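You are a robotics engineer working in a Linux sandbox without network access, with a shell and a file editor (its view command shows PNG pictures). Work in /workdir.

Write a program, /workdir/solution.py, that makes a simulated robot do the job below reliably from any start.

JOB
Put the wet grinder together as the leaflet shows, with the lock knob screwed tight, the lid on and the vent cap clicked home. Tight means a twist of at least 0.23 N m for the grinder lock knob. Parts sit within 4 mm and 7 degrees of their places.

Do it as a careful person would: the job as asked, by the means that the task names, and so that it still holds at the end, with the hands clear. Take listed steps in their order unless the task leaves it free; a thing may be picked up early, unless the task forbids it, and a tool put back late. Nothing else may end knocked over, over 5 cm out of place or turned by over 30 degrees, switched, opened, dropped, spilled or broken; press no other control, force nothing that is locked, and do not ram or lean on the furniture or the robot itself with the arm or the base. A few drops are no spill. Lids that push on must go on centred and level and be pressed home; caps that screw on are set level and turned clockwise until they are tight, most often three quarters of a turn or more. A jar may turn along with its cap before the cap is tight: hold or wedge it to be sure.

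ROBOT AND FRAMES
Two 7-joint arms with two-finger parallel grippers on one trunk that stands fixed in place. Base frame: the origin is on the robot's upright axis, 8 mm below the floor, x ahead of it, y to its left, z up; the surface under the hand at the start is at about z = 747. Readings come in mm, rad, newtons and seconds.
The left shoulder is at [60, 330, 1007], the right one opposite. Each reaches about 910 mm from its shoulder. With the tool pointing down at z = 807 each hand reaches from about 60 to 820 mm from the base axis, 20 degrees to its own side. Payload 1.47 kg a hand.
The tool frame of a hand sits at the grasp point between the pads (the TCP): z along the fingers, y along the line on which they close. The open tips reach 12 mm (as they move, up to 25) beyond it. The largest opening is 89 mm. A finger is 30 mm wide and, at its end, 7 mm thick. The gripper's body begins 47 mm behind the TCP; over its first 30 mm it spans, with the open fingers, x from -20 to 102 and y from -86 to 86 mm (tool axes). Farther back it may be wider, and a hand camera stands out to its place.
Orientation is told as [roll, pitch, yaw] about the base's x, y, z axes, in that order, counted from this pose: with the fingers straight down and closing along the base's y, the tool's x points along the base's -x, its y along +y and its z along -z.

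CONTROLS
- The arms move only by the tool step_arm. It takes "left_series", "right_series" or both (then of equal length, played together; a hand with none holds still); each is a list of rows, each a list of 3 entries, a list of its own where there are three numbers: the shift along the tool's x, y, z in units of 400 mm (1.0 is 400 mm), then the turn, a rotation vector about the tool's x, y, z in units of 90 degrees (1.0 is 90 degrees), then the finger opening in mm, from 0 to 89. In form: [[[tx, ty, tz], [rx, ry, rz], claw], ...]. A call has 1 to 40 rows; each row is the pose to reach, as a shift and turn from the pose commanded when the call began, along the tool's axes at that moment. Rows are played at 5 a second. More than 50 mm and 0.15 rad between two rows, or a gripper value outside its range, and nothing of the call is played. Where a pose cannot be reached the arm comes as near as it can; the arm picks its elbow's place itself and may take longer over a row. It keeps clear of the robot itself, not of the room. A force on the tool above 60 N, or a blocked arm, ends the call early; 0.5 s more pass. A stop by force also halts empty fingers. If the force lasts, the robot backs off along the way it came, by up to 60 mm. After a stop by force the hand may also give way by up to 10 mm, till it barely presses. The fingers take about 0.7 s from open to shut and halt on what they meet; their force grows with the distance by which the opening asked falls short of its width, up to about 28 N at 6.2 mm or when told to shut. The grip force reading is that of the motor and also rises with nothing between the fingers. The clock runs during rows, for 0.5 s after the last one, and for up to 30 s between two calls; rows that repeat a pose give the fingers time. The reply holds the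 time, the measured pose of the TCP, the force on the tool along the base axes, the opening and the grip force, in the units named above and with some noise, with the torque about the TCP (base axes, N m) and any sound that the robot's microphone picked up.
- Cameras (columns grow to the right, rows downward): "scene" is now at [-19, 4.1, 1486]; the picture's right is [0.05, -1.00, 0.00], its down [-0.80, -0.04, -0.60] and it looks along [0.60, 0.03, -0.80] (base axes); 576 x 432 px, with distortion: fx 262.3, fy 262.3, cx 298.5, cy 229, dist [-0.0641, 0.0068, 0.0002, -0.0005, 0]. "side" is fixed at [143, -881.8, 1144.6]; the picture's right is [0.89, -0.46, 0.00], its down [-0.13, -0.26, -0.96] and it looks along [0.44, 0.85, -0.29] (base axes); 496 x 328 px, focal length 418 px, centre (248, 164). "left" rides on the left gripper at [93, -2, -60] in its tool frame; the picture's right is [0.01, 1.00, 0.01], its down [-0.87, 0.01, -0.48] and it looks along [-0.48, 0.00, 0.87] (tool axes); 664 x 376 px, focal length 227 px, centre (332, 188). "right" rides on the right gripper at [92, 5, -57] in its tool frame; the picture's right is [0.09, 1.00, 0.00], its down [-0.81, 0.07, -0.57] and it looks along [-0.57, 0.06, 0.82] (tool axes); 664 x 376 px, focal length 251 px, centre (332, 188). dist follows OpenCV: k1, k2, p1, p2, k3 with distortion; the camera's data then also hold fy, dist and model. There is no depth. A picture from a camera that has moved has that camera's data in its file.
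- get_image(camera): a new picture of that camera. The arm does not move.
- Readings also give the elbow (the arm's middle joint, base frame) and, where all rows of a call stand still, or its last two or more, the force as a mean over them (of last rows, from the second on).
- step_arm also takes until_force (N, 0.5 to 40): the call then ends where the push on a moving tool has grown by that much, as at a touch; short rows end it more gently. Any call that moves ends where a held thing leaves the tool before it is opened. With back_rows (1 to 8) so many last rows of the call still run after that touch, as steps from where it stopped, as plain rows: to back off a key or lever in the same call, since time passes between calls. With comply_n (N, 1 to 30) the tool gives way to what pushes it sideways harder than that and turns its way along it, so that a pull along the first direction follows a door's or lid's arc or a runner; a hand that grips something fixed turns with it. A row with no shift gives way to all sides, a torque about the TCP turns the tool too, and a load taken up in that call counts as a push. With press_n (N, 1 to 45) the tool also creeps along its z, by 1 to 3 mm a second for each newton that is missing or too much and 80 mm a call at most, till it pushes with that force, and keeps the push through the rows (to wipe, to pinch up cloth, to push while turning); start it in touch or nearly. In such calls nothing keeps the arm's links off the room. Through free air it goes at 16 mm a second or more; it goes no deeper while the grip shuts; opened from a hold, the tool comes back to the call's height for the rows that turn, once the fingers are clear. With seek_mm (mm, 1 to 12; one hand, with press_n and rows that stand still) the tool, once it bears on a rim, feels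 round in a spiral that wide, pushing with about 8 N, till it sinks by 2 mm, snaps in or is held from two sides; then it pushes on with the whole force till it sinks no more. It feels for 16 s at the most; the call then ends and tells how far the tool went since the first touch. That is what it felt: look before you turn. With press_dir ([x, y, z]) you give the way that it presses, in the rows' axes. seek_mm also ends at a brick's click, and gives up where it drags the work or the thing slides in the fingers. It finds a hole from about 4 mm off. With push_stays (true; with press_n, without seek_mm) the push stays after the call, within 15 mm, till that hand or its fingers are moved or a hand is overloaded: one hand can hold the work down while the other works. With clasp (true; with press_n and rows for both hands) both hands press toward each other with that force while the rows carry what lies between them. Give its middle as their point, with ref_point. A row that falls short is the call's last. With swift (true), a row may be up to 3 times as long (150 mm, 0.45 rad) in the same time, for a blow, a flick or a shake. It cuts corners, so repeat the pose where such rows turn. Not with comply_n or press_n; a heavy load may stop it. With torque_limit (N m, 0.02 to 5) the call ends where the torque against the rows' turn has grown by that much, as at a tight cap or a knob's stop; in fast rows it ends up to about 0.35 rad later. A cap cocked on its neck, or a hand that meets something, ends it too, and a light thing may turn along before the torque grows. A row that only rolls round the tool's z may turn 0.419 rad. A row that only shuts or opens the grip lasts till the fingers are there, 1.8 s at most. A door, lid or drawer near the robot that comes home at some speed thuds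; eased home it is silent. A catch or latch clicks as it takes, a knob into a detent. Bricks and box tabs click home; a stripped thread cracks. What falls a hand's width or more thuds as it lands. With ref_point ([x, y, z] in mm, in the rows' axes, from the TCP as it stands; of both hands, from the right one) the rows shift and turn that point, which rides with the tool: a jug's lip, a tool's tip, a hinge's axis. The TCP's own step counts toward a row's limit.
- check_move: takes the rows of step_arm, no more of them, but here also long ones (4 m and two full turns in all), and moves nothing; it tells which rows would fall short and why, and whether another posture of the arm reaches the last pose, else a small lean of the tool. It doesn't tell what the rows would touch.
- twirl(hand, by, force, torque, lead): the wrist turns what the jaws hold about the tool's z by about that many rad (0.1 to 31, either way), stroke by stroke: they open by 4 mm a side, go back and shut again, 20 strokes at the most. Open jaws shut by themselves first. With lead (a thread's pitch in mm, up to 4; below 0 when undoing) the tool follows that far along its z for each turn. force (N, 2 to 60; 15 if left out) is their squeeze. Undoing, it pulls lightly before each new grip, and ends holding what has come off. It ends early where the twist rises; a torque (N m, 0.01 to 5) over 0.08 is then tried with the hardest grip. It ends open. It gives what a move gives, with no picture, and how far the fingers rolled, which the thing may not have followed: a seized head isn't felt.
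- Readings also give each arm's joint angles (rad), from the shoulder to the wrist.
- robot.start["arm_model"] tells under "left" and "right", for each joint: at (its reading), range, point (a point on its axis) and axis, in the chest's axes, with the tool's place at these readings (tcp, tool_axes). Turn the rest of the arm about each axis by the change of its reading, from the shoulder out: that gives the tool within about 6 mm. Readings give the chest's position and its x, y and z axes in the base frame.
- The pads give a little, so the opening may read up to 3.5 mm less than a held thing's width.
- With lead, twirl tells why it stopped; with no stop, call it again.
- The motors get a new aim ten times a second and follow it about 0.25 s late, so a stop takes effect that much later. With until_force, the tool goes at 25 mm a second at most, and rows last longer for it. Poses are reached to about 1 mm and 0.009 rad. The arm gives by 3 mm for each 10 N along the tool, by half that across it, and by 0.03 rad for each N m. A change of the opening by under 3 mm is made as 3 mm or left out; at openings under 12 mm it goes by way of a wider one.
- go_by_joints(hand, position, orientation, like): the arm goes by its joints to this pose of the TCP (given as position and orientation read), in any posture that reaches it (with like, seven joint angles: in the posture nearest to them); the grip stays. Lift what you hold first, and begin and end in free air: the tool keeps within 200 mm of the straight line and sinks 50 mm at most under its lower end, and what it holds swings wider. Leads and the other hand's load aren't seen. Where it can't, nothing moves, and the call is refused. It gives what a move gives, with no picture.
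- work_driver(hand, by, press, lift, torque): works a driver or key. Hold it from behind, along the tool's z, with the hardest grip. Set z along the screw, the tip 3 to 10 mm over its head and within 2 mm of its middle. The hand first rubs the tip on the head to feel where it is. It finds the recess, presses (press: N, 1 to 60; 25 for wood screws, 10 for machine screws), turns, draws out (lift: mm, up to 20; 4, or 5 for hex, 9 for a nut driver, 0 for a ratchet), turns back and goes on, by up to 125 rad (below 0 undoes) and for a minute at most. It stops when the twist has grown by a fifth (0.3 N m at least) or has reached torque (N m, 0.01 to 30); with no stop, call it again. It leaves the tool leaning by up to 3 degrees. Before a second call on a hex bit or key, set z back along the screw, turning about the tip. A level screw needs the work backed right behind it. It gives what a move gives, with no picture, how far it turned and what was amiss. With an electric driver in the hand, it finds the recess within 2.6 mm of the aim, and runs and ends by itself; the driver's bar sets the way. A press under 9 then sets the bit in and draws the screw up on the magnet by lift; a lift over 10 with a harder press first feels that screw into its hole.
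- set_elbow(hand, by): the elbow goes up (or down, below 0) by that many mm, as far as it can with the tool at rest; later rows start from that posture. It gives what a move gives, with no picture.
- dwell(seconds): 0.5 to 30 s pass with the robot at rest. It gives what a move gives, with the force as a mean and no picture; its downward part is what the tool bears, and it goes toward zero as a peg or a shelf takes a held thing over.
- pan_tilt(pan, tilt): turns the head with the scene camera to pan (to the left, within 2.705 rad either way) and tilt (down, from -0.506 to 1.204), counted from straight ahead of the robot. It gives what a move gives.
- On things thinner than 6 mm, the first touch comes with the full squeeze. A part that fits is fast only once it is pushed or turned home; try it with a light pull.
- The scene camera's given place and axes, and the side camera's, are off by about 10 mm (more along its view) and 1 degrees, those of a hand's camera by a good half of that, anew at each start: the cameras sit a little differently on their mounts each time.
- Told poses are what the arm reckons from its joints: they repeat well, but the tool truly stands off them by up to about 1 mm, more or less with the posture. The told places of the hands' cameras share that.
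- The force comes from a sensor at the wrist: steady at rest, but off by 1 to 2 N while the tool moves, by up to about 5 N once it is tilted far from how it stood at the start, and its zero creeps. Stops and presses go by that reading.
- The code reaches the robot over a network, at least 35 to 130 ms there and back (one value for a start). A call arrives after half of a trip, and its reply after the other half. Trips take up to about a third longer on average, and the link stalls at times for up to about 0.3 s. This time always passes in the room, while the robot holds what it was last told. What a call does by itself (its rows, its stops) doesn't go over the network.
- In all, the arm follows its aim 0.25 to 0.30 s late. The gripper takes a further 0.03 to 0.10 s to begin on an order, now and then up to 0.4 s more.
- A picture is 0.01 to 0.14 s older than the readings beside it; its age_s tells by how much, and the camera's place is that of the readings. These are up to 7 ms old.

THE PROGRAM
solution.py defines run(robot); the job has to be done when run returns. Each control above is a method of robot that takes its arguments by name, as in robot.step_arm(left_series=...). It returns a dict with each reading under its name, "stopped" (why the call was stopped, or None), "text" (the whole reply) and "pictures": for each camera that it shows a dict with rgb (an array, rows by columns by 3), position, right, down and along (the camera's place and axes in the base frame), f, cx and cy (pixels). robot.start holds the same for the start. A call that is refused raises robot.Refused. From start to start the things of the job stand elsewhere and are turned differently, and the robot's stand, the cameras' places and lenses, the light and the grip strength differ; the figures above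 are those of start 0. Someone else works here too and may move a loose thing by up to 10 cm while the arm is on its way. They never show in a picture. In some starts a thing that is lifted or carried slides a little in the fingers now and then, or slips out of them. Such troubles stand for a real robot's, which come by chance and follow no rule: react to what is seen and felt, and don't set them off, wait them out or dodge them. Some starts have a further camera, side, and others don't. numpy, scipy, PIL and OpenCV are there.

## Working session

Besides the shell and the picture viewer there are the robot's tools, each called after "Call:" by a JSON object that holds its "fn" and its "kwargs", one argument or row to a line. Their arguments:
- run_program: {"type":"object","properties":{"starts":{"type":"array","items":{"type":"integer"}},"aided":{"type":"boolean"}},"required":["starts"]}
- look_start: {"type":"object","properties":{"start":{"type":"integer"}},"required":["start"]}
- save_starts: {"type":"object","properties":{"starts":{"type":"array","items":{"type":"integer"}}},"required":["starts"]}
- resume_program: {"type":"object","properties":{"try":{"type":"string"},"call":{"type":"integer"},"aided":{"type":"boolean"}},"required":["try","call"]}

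Start 0 reads:
time_s: 0.0
left_position: [371.4, 124.7, 1116.1]
left_orientation: [0.0, 0.0, 0.0]
left_ft_force: [0.0, 0.0, 0.0]
left_torque: [0.0, 0.0, 0.0]
left_opening: 88.9
left_gripper_force: 0.1
left_joint angles: [0.859, -0.353, -0.218, 1.957, -0.075, 1.529, -2.485]
left_elbow: [34.1, 376.8, 1300.1]
right_position: [465.6, -172.6, 1054.3]
right_orientation: [0.0, 0.0, -0.002]
right_ft_force: [0.0, 0.0, 0.0]
right_torque: [0.0, 0.0, 0.0]
right_opening: 88.9
right_gripper_force: 0.0
right_joint angles: [1.703, -0.426, -1.11, 1.939, -0.384, 1.414, -2.445]
right_elbow: [120.0, -423.0, 1283.0]
chest position: [0.1, 0.0, 1007.0]
chest axes: [[1.0, 0.0, 0.0], [0.0, 1.0, 0.0], [0.0, 0.0, 1.0]]
head pan, tilt: [0.049, 0.927]
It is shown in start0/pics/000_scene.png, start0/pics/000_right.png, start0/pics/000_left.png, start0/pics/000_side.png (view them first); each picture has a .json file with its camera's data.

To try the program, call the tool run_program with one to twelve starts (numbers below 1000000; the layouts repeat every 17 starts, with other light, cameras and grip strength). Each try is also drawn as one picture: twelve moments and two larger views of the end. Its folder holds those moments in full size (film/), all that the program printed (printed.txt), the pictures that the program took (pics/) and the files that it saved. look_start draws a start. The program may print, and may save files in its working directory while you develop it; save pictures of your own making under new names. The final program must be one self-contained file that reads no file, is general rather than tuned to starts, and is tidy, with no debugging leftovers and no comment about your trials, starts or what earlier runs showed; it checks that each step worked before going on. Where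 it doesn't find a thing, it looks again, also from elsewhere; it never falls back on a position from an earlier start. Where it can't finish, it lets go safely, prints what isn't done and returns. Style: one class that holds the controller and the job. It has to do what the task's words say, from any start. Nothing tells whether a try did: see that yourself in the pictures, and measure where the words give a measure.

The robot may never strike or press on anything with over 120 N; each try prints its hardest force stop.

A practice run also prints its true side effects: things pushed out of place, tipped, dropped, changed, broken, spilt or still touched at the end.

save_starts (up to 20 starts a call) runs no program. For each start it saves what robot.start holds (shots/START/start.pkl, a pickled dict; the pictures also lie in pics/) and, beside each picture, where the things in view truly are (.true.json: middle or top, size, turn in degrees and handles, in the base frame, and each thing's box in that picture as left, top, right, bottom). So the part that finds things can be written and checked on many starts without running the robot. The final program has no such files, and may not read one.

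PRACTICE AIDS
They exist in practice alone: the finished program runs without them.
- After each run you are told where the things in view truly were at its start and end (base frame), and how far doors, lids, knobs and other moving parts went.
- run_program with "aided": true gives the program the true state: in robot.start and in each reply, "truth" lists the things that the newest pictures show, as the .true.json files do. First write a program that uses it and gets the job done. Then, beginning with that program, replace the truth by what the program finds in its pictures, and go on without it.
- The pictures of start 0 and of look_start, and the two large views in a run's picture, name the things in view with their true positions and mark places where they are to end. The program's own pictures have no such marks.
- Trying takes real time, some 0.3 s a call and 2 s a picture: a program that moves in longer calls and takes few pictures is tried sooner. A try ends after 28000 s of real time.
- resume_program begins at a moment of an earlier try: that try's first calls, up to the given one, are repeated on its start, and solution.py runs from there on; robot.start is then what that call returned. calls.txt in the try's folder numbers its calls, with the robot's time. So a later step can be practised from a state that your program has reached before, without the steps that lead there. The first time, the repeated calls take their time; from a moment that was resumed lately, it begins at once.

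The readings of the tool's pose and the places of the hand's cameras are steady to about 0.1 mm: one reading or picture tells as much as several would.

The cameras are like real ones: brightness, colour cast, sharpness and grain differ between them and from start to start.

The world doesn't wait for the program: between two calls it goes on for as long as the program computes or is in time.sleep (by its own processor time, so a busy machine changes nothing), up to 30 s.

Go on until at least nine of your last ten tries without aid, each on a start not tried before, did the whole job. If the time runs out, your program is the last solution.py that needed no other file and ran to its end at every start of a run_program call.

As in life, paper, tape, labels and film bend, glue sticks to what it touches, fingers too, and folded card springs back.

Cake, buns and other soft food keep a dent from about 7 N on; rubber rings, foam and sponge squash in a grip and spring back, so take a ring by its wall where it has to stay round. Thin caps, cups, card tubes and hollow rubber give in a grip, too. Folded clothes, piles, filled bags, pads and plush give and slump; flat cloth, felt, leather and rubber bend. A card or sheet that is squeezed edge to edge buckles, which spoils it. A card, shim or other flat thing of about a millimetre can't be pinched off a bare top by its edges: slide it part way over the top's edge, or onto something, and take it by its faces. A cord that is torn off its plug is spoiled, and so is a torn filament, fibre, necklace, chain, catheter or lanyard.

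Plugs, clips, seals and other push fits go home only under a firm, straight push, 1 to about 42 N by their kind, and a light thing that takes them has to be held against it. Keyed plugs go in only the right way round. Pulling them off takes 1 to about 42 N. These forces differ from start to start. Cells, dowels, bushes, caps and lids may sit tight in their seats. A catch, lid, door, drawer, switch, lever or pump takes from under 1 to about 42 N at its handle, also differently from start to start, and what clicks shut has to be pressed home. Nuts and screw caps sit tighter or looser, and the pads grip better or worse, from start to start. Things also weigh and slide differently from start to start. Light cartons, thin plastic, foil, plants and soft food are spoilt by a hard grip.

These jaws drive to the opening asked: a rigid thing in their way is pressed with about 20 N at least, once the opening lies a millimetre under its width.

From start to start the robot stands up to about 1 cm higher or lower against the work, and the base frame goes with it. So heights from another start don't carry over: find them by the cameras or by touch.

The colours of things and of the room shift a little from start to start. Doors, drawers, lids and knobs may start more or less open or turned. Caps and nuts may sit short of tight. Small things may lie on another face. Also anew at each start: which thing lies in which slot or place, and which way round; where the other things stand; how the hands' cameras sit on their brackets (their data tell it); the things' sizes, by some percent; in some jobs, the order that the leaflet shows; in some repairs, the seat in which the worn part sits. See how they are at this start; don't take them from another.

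```bash
cd /workdir && ls -laR . | head -50 && cat start0/pics/*.json; nproc; free -g; python3 -V
```

```text
.:
total 16
drwxr-xr-x  4 agent agent 4096 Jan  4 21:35 .
drwxr-xr-x 22 root  root  4096 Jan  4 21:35 ..
drwxr-xr-x  2 agent agent 4096 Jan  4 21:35 pics
drwxr-xr-x  3 agent agent 4096 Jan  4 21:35 start0

./pics:
total 8
drwxr-xr-x 2 agent agent 4096 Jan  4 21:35 .
drwxr-xr-x 4 agent agent 4096 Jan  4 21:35 ..

./start0:
total 12
drwxr-xr-x 3 agent agent 4096 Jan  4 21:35 .
drwxr-xr-x 4 agent agent 4096 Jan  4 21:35 ..
drwxr-xr-x 2 agent agent 4096 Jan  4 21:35 pics

./start0/pics:
total 1372
drwxr-xr-x 2 agent agent   4096 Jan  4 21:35 .
drwxr-xr-x 3 agent agent   4096 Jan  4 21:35 ..
-rw-r--r-- 1 agent agent    194 Jan  1  1970 000_left.json
-rw-r--r-- 1 agent agent 378624 Jan  1  1970 000_left.png
-rw-r--r-- 1 agent agent    197 Jan  1  1970 000_right.json
-rw-r--r-- 1 agent agent 372754 Jan  1  1970 000_right.png
-rw-r--r-- 1 agent agent    272 Jan  1  1970 000_scene.json
-rw-r--r-- 1 agent agent 346140 Jan  1  1970 000_scene.png
-rw-r--r-- 1 agent agent    196 Jan  1  1970 000_side.json
-rw-r--r-- 1 agent agent 270910 Jan  1  1970 000_side.png
{"position": [278.5, 121.8, 1176.0], "right": [-0.006, 1.0, -0.0059], "down": [0.8753, 0.0081, 0.4835], "along": [0.4835, -0.0023, -0.8753], "f": 226.6, "cx": 332.0, "cy": 188.0, "age_s": 0.029}{"position": [372.7, -166.6, 1112.4], "right": [-0.0919, 0.9958, 0.0054], "down": [0.8157, 0.0722, 0.5739], "along": [0.5711, 0.0571, -0.8189], "f": 250.8, "cx": 332.0, "cy": 188.0, "age_s": 0.031}{"position": [-19.0, 4.1, 1486.0], "right": [0.0488, -0.9988, 0.0], "down": [-0.7987, -0.039, -0.6005], "along": [0.5998, 0.0293, -0.7996], "f": 262.3, "cx": 298.5, "cy": 229.0, "fy": 262.3, "dist": [-0.0641, 0.0068, 0.0002, -0.0005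, 0], "model": "radial", "age_s": 0.049}{"position": [143.0, -881.8, 1144.6], "right": [0.8889, -0.4581, 0.0], "down": [-0.133, -0.2582, -0.9569], "along": [0.4383, 0.8506, -0.2904], "f": 418.3, "cx": 248.0, "cy": 164.0, "age_s": 0.107}2
               total        used        free      shared  buff/cache   available
Mem:               3           0           3           0           0           3
Swap:              0           0           0
Python 3.13.15
```

View /workdir/start0/pics/000_scene.png

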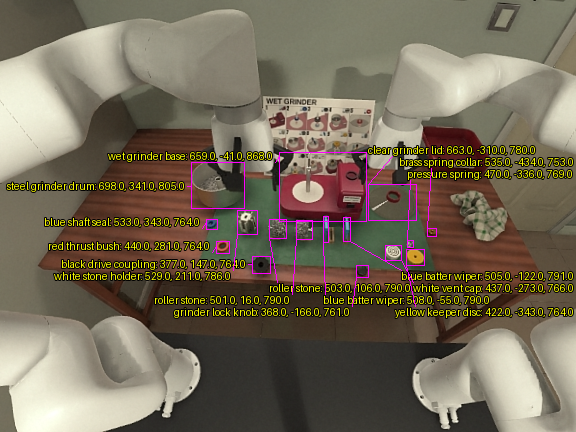

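View /workdir/start0/pics/000_right.png

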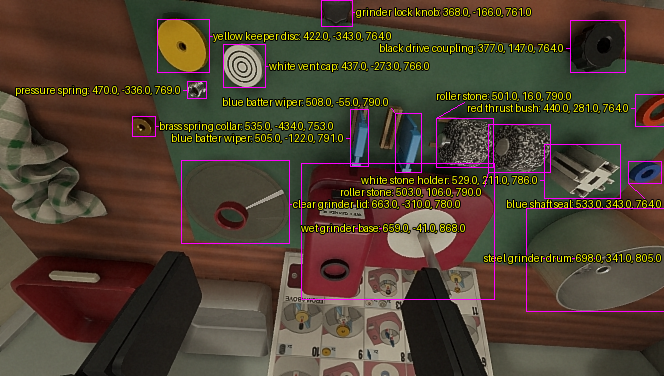

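View /workdir/start0/pics/000_left.png

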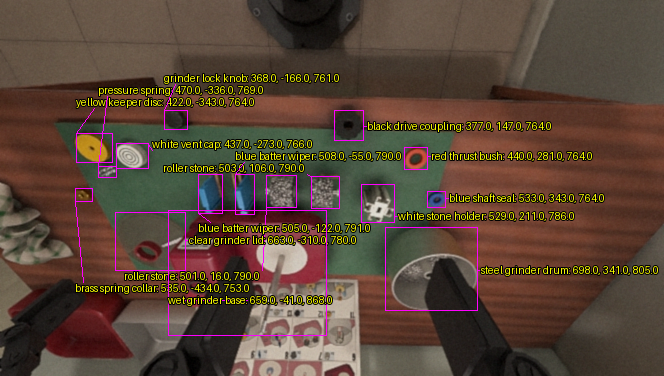

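View /workdir/start0/pics/000_side.png

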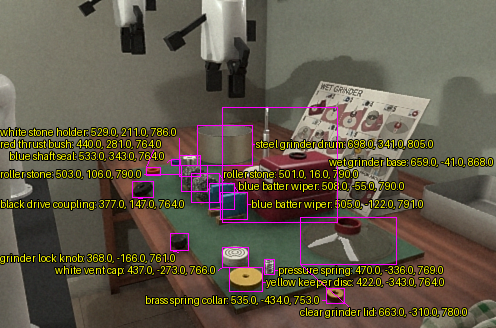

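Call:
{"fn": "save_starts", "kwargs": {
  "starts": [0,1,2,3,4,5,6,7,8,9,10,11,12,13,14,15,16]
}}

```text
shots/0: start.pkl, pics/000_scene.true.json, pics/000_right.true.json, pics/000_left.true.json, pics/000_side.true.json
shots/1: start.pkl, pics/000_scene.true.json, pics/000_right.true.json, pics/000_left.true.json, pics/000_side.true.json
shots/2: start.pkl, pics/000_scene.true.json, pics/000_right.true.json, pics/000_left.true.json, pics/000_side.true.json
shots/3: start.pkl, pics/000_scene.true.json, pics/000_right.true.json, pics/000_left.true.json, pics/000_side.true.json
shots/4: start.pkl, pics/000_scene.true.json, pics/000_right.true.json, pics/000_left.true.json, pics/000_side.true.json
shots/5: start.pkl, pics/000_scene.true.json, pics/000_right.true.json, pics/000_left.true.json, pics/000_side.true.json
shots/6: start.pkl, pics/000_scene.true.json, pics/000_right.true.json, pics/000_left.true.json, pics/000_side.true.json
shots/7: start.pkl, pics/000_scene.true.json, pics/000_right.true.json, pics/000_left.true.json, pics/000_side.true.json
shots/8: start.pkl, pics/000_scene.true.json, pics/000_right.true.json, pics/000_left.true.json, pics/000_side.true.json
shots/9: start.pkl, pics/000_scene.true.json, pics/000_right.true.json, pics/000_left.true.json, pics/000_side.true.json
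shots/10: start.pkl, pics/000_scene.true.json, pics/000_right.true.json, pics/000_left.true.json, pics/000_side.true.json
shots/11: start.pkl, pics/000_scene.true.json, pics/000_right.true.json, pics/000_left.true.json, pics/000_side.true.json
shots/12: start.pkl, pics/000_scene.true.json, pics/000_right.true.json, pics/000_left.true.json, pics/000_side.true.json
shots/13: start.pkl, pics/000_scene.true.json, pics/000_right.true.json, pics/000_left.true.json, pics/000_side.true.json
shots/14: start.pkl, pics/000_scene.true.json, pics/000_right.true.json, pics/000_left.true.json, pics/000_side.true.json
shots/15: start.pkl, pics/000_scene.true.json, pics/000_right.true.json, pics/000_left.true.json, pics/000_side.true.json
shots/16: start.pkl, pics/000_scene.true.json, pics/000_right.true.json, pics/000_left.true.json, pics/000_side.true.json
```

```bash
cd /workdir && ls shots/0 shots/0/pics && cat shots/0/pics/000_scene.true.json; python3 -c "
import pickle
d=pickle.load(open('shots/0/start.pkl','rb'))
for k,v in d.items():
    if k=='pictures':
        for c,p in v.items(): print(c,{a:(b if a!='rgb' else b.shape) for a,b in p.items()})
    else: print(k,repr(v))
"; pip list 2>/dev/null
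```

```text
shots/0:
pics
start.pkl

shots/0/pics:
000_left.json
000_left.png
000_left.true.json
000_right.json
000_right.png
000_right.true.json
000_scene.json
000_scene.png
000_scene.true.json
000_side.json
000_side.png
000_side.true.json
{"time_s": 0.0, "things": [{"name": "blue shaft seal", "centre": [533.0, 343.0, 764.0], "size": [34.0, 34.0, 11.0], "yaw": 130.0, "tilt": 0, "foot_top_z": [759.0, 770.0], "box": [206, 219, 217, 229]}, {"name": "black drive coupling", "centre": [377.0, 147.0, 764.0], "size": [47.0, 47.0, 17.0], "yaw": -71.0, "tilt": 23, "foot_top_z": [745.0, 784.0], "box": [252, 256, 270, 273]}, {"name": "steel grinder drum", "centre": [698.0, 341.0, 805.0], "size": [176.0, 176.0, 92.0], "yaw": 119.0, "tilt": 0, "foot_top_z": [759.0, 851.0], "box": [191, 162, 244, 208]}, {"name": "red thrust bush", "centre": [440.0, 281.0, 764.0], "size": [41.0, 41.0, 11.0], "yaw": 101.0, "tilt": 0, "foot_top_z": [759.0, 770.0], "box": [216, 241, 229, 253]}, {"name": "white stone holder", "centre": [529.0, 211.0, 786.0], "size": [55.0, 55.0, 54.0], "yaw": 165.0, "tilt": 0, "foot_top_z": [759.0, 813.0], "box": [237, 210, 257, 234]}, {"name": "roller stone", "centre": [503.0, 106.0, 790.0], "size": [62.0, 62.0, 54.0], "yaw": -1.0, "tilt": 90, "foot_top_z": [755.0, 824.0], "box": [269, 219, 286, 238]}, {"name": "blue batter wiper", "centre": [508.0, -55.0, 790.0], "size": [60.0, 11.0, 63.0], "yaw": -178.0, "tilt": 0, "foot_top_z": [759.0, 822.0], "box": [323, 216, 328, 242]}, {"name": "roller stone", "centre": [501.0, 16.0, 790.0], "size": [62.0, 62.0, 54.0], "yaw": 179.0, "tilt": 90, "foot_top_z": [755.0, 824.0], "box": [296, 220, 312, 239]}, {"name": "blue batter wiper", "centre": [505.0, -122.0, 791.0], "size": [60.0, 11.0, 63.0], "yaw": 179.0, "tilt": 1, "foot_top_z":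 [759.0, 823.0], "box": [343, 217, 350, 241]}, {"name": "yellow keeper disc", "centre": [422.0, -343.0, 764.0], "size": [54.0, 54.0, 10.0], "yaw": -62.0, "tilt": 0, "foot_top_z": [759.0, 769.0], "box": [406, 249, 424, 265]}, {"name": "pressure spring", "centre": [470.0, -336.0, 769.0], "size": [17.0, 17.0, 21.0], "yaw": -67.0, "tilt": 0, "foot_top_z": [759.0, 779.0], "box": [407, 240, 413, 247]}, {"name": "brass spring collar", "centre": [535.0, -434.0, 753.0], "size": [26.0, 26.0, 10.0], "yaw": -107.0, "tilt": 0, "foot_top_z": [747.0, 758.0], "box": [427, 228, 436, 236]}, {"name": "clear grinder lid", "centre": [663.0, -310.0, 780.0], "size": [182.0, 182.0, 43.0], "yaw": 108.0, "tilt": 0, "foot_top_z": [759.0, 802.0], "box": [368, 184, 416, 220]}, {"name": "grinder lock knob", "centre": [368.0, -166.0, 761.0], "size": [34.0, 34.0, 24.0], "yaw": -19.0, "tilt": 10, "foot_top_z": [745.0, 777.0], "box": [356, 265, 368, 277]}, {"name": "white vent cap", "centre": [437.0, -273.0, 766.0], "size": [47.0, 47.0, 15.0], "yaw": 66.0, "tilt": 0, "foot_top_z": [759.0, 774.0], "box": [385, 245, 401, 260]}, {"name": "wet grinder base", "centre": [659.0, -41.0, 868.0], "size": [291.0, 188.0, 219.0], "yaw": -91.0, "tilt": 0, "foot_top_z": [759.0, 977.0], "box": [279, 152, 366, 221]}]}stopped None
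text 'time_s: 0.0\nleft_position: [371.4, 124.7, 1116.1]\nleft_orientation: [0.0, 0.0, 0.0]\nleft_ft_force: [0.0, 0.0, 0.0]\nleft_torque: [0.0, 0.0, 0.0]\nleft_opening: 88.9\nleft_gripper_force: 0.1\nleft_joint angles: [0.859, -0.353, -0.218, 1.957, -0.075, 1.529, -2.485]\nleft_elbow: [34.1, 376.8, 1300.1]\nright_position: [465.6, -172.6, 1054.3]\nright_orientation: [0.0, 0.0, -0.002]\nright_ft_force: [0.0, 0.0, 0.0]\nright_torque: [0.0, 0.0, 0.0]\nright_opening: 88.9\nright_gripper_force: 0.0\nright_joint angles: [1.703, -0.426, -1.11, 1.939, -0.384, 1.414, -2.445]\nright_elbow: [120.0, -423.0, 1283.0]\nchest position: [0.1, 0.0, 1007.0]\nchest axes: [[1.0, 0.0, 0.0], [0.0, 1.0, 0.0], [0.0, 0.0, 1.0]]\nhead pan, tilt: [0.049, 0.927]'
time_s 0.0
left_position [371.4, 124.7, 1116.1]
left_orientation [0.0, 0.0, 0.0]
left_ft_force [0.0, 0.0, 0.0]
left_torque [0.0, 0.0, 0.0]
left_opening 88.9
left_gripper_force 0.1
left_joint angles [0.859, -0.353, -0.218, 1.957, -0.075, 1.529, -2.485]
left_elbow [34.1, 376.8, 1300.1]
right_position [465.6, -172.6, 1054.3]
right_orientation [0.0, 0.0, -0.002]
right_ft_force [0.0, 0.0, 0.0]
right_torque [0.0, 0.0, 0.0]
right_opening 88.9
right_gripper_force 0.0
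right_joint angles [1.703, -0.426, -1.11, 1.939, -0.384, 1.414, -2.445]
right_elbow [120.0, -423.0, 1283.0]
chest position [0.1, 0.0, 1007.0]
chest axes [[1.0, 0.0, 0.0], [0.0, 1.0, 0.0], [0.0, 0.0, 1.0]]
head pan, tilt [0.049, 0.927]
scene {'position': array([ -19. ,    4.1, 1486. ]), 'right': array([ 0.0488, -0.9988,  0.    ]), 'down': array([-0.7987, -0.039 , -0.6005]), 'along': array([ 0.5998,  0.0293, -0.7996]), 'f': 262.3, 'cx': 298.5, 'cy': 229.0, 'fy': 262.3, 'dist': array([-0.0641,  0.0068,  0.0002, -0.0005,  0.    ]), 'model': 'radial', 'age_s': 0.049, 'rgb': (432, 576, 3)}
right {'position': array([ 372.7, -166.6, 1112.4]), 'right': array([-0.0919,  0.9958,  0.0054]), 'down': array([0.8157, 0.0722, 0.5739]), 'along': array([ 0.5711,  0.0571, -0.8189]), 'f': 250.8, 'cx': 332.0, 'cy': 188.0, 'age_s': 0.031, 'rgb': (376, 664, 3)}
left {'position': array([ 278.5,  121.8, 1176. ]), 'right': array([-0.006 ,  1.    , -0.0059]), 'down': array([0.8753, 0.0081, 0.4835]), 'along': array([ 0.4835, -0.0023, -0.8753]), 'f': 226.6, 'cx': 332.0, 'cy': 188.0, 'age_s': 0.029, 'rgb': (376, 664, 3)}
side {'position': array([ 143. , -881.8, 1144.6]), 'right': array([ 0.8889, -0.4581,  0.    ]), 'down': array([-0.133 , -0.2582, -0.9569]), 'along': array([ 0.4383,  0.8506, -0.2904]), 'f': 418.3, 'cx': 248.0, 'cy': 164.0, 'age_s': 0.107, 'rgb': (328, 496, 3)}
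arm_model {'left': {'at': [0.858, -0.35221, -0.21747, 1.95634, -0.07435, 1.52961, -2.485], 'range': [[-3.05433, 3.05433], [-2.02458, 2.05949], [-3.05433, 3.05433], [-0.05236, 3.15905], [-3.05433, 3.05433], [-1.65806, 3.10669], [-3.05433, 3.05433]], 'point': [[60.0, 330.0, 0.0], [60.0, 330.0, 0.0], [-6.1, 406.5, 275.0], [33.9, 377.5, 292.7], [311.0, 171.2, 355.9], [311.0, 171.2, 355.9], [371.2, 124.8, 259.0]], 'axis': [[0.0, 0.0, -1.0], [0.7566, 0.6539, 0.0], [0.2255, -0.2609, -0.9386], [0.6063, 0.7917, -0.0744], [-0.7914, 0.6099, 0.0408], [0.6104, 0.7921, -0.0002], [-0.0002, 0.0004, 1.0]], 'slides': [False, False, False, False, False, False, False], 'tcp': [371.3, 124.7, 109.2], 'tool_axes': [[-1.0, 0.0, -0.0002], [0.0, 1.0, -0.0004], [0.0002, -0.0004, -1.0]]}, 'right': {'at': [1.70396, -0.42569, -1.11073, 1.93819, -0.38415, 1.41354, -2.44521], 'range': [[-3.05433, 3.05433], [-2.02458, 2.05949], [-3.05433, 3.05433], [-0.05236, 3.15905], [-3.05433, 3.05433], [-1.65806, 3.10669], [-3.05433, 3.05433]], 'point': [[60.0, -330.0, 0.0], [60.0, -330.0, 0.0], [76.1, -449.9, 266.8], [119.9, -422.6, 276.5], [407.0, -221.3, 294.0], [407.0, -221.3, 294.0], [465.5, -172.6, 197.1]], 'axis': [[0.0, 0.0, 1.0], [-0.9911, -0.1328, 0.0], [0.0548, -0.4093, 0.9107], [-0.5485, 0.7498, 0.37], [0.759, 0.6322, -0.156], [-0.64, 0.7684, -0.0002], [0.0006, 0.0002, -1.0]], 'slides': [False, False, False, False, False, False, False], 'tcp': [465.6, -172.6, 47.3], 'tool_axes': [[-1.0, 0.0018, -0.0006], [0.0018, 1.0, 0.0003], [0.0006, 0.0002, -1.0]]}}
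```

```bash
cd /workdir && mkdir -p v && python3 -c "
import cv2,numpy as np
ims=[cv2.imread(f'shots/{i}/pics/000_scene.png') for i in range(17)]
print([i.shape for i in ims])
def crop(i,k):
    h,w=i.shape[:2]
    c=cv2.resize(i,(640,480))
    cv2.putText(c,str(k),(10,30),0,1,(0,255,255),2)
    return c
ims=[crop(i,k) for k,i in enumerate(ims)]+[np.zeros((480,640,3),np.uint8)]
cv2.imwrite('v/a.png',np.vstack([np.hstack(ims[i*3:i*3+3]) for i in range(3)]))
cv2.imwrite('v/b.png',np.vstack([np.hstack(ims[i*3:i*3+3]) for i in range(3,6)]))
"
```

```text
[(432, 576, 3), (432, 576, 3), (432, 576, 3), (432, 576, 3), (432, 576, 3), (432, 576, 3), (432, 576, 3), (432, 576, 3), (432, 576, 3), (432, 576, 3), (432, 576, 3), (432, 576, 3), (432, 576, 3), (432, 576, 3), (432, 576, 3), (432, 576, 3), (432, 576, 3)]
```

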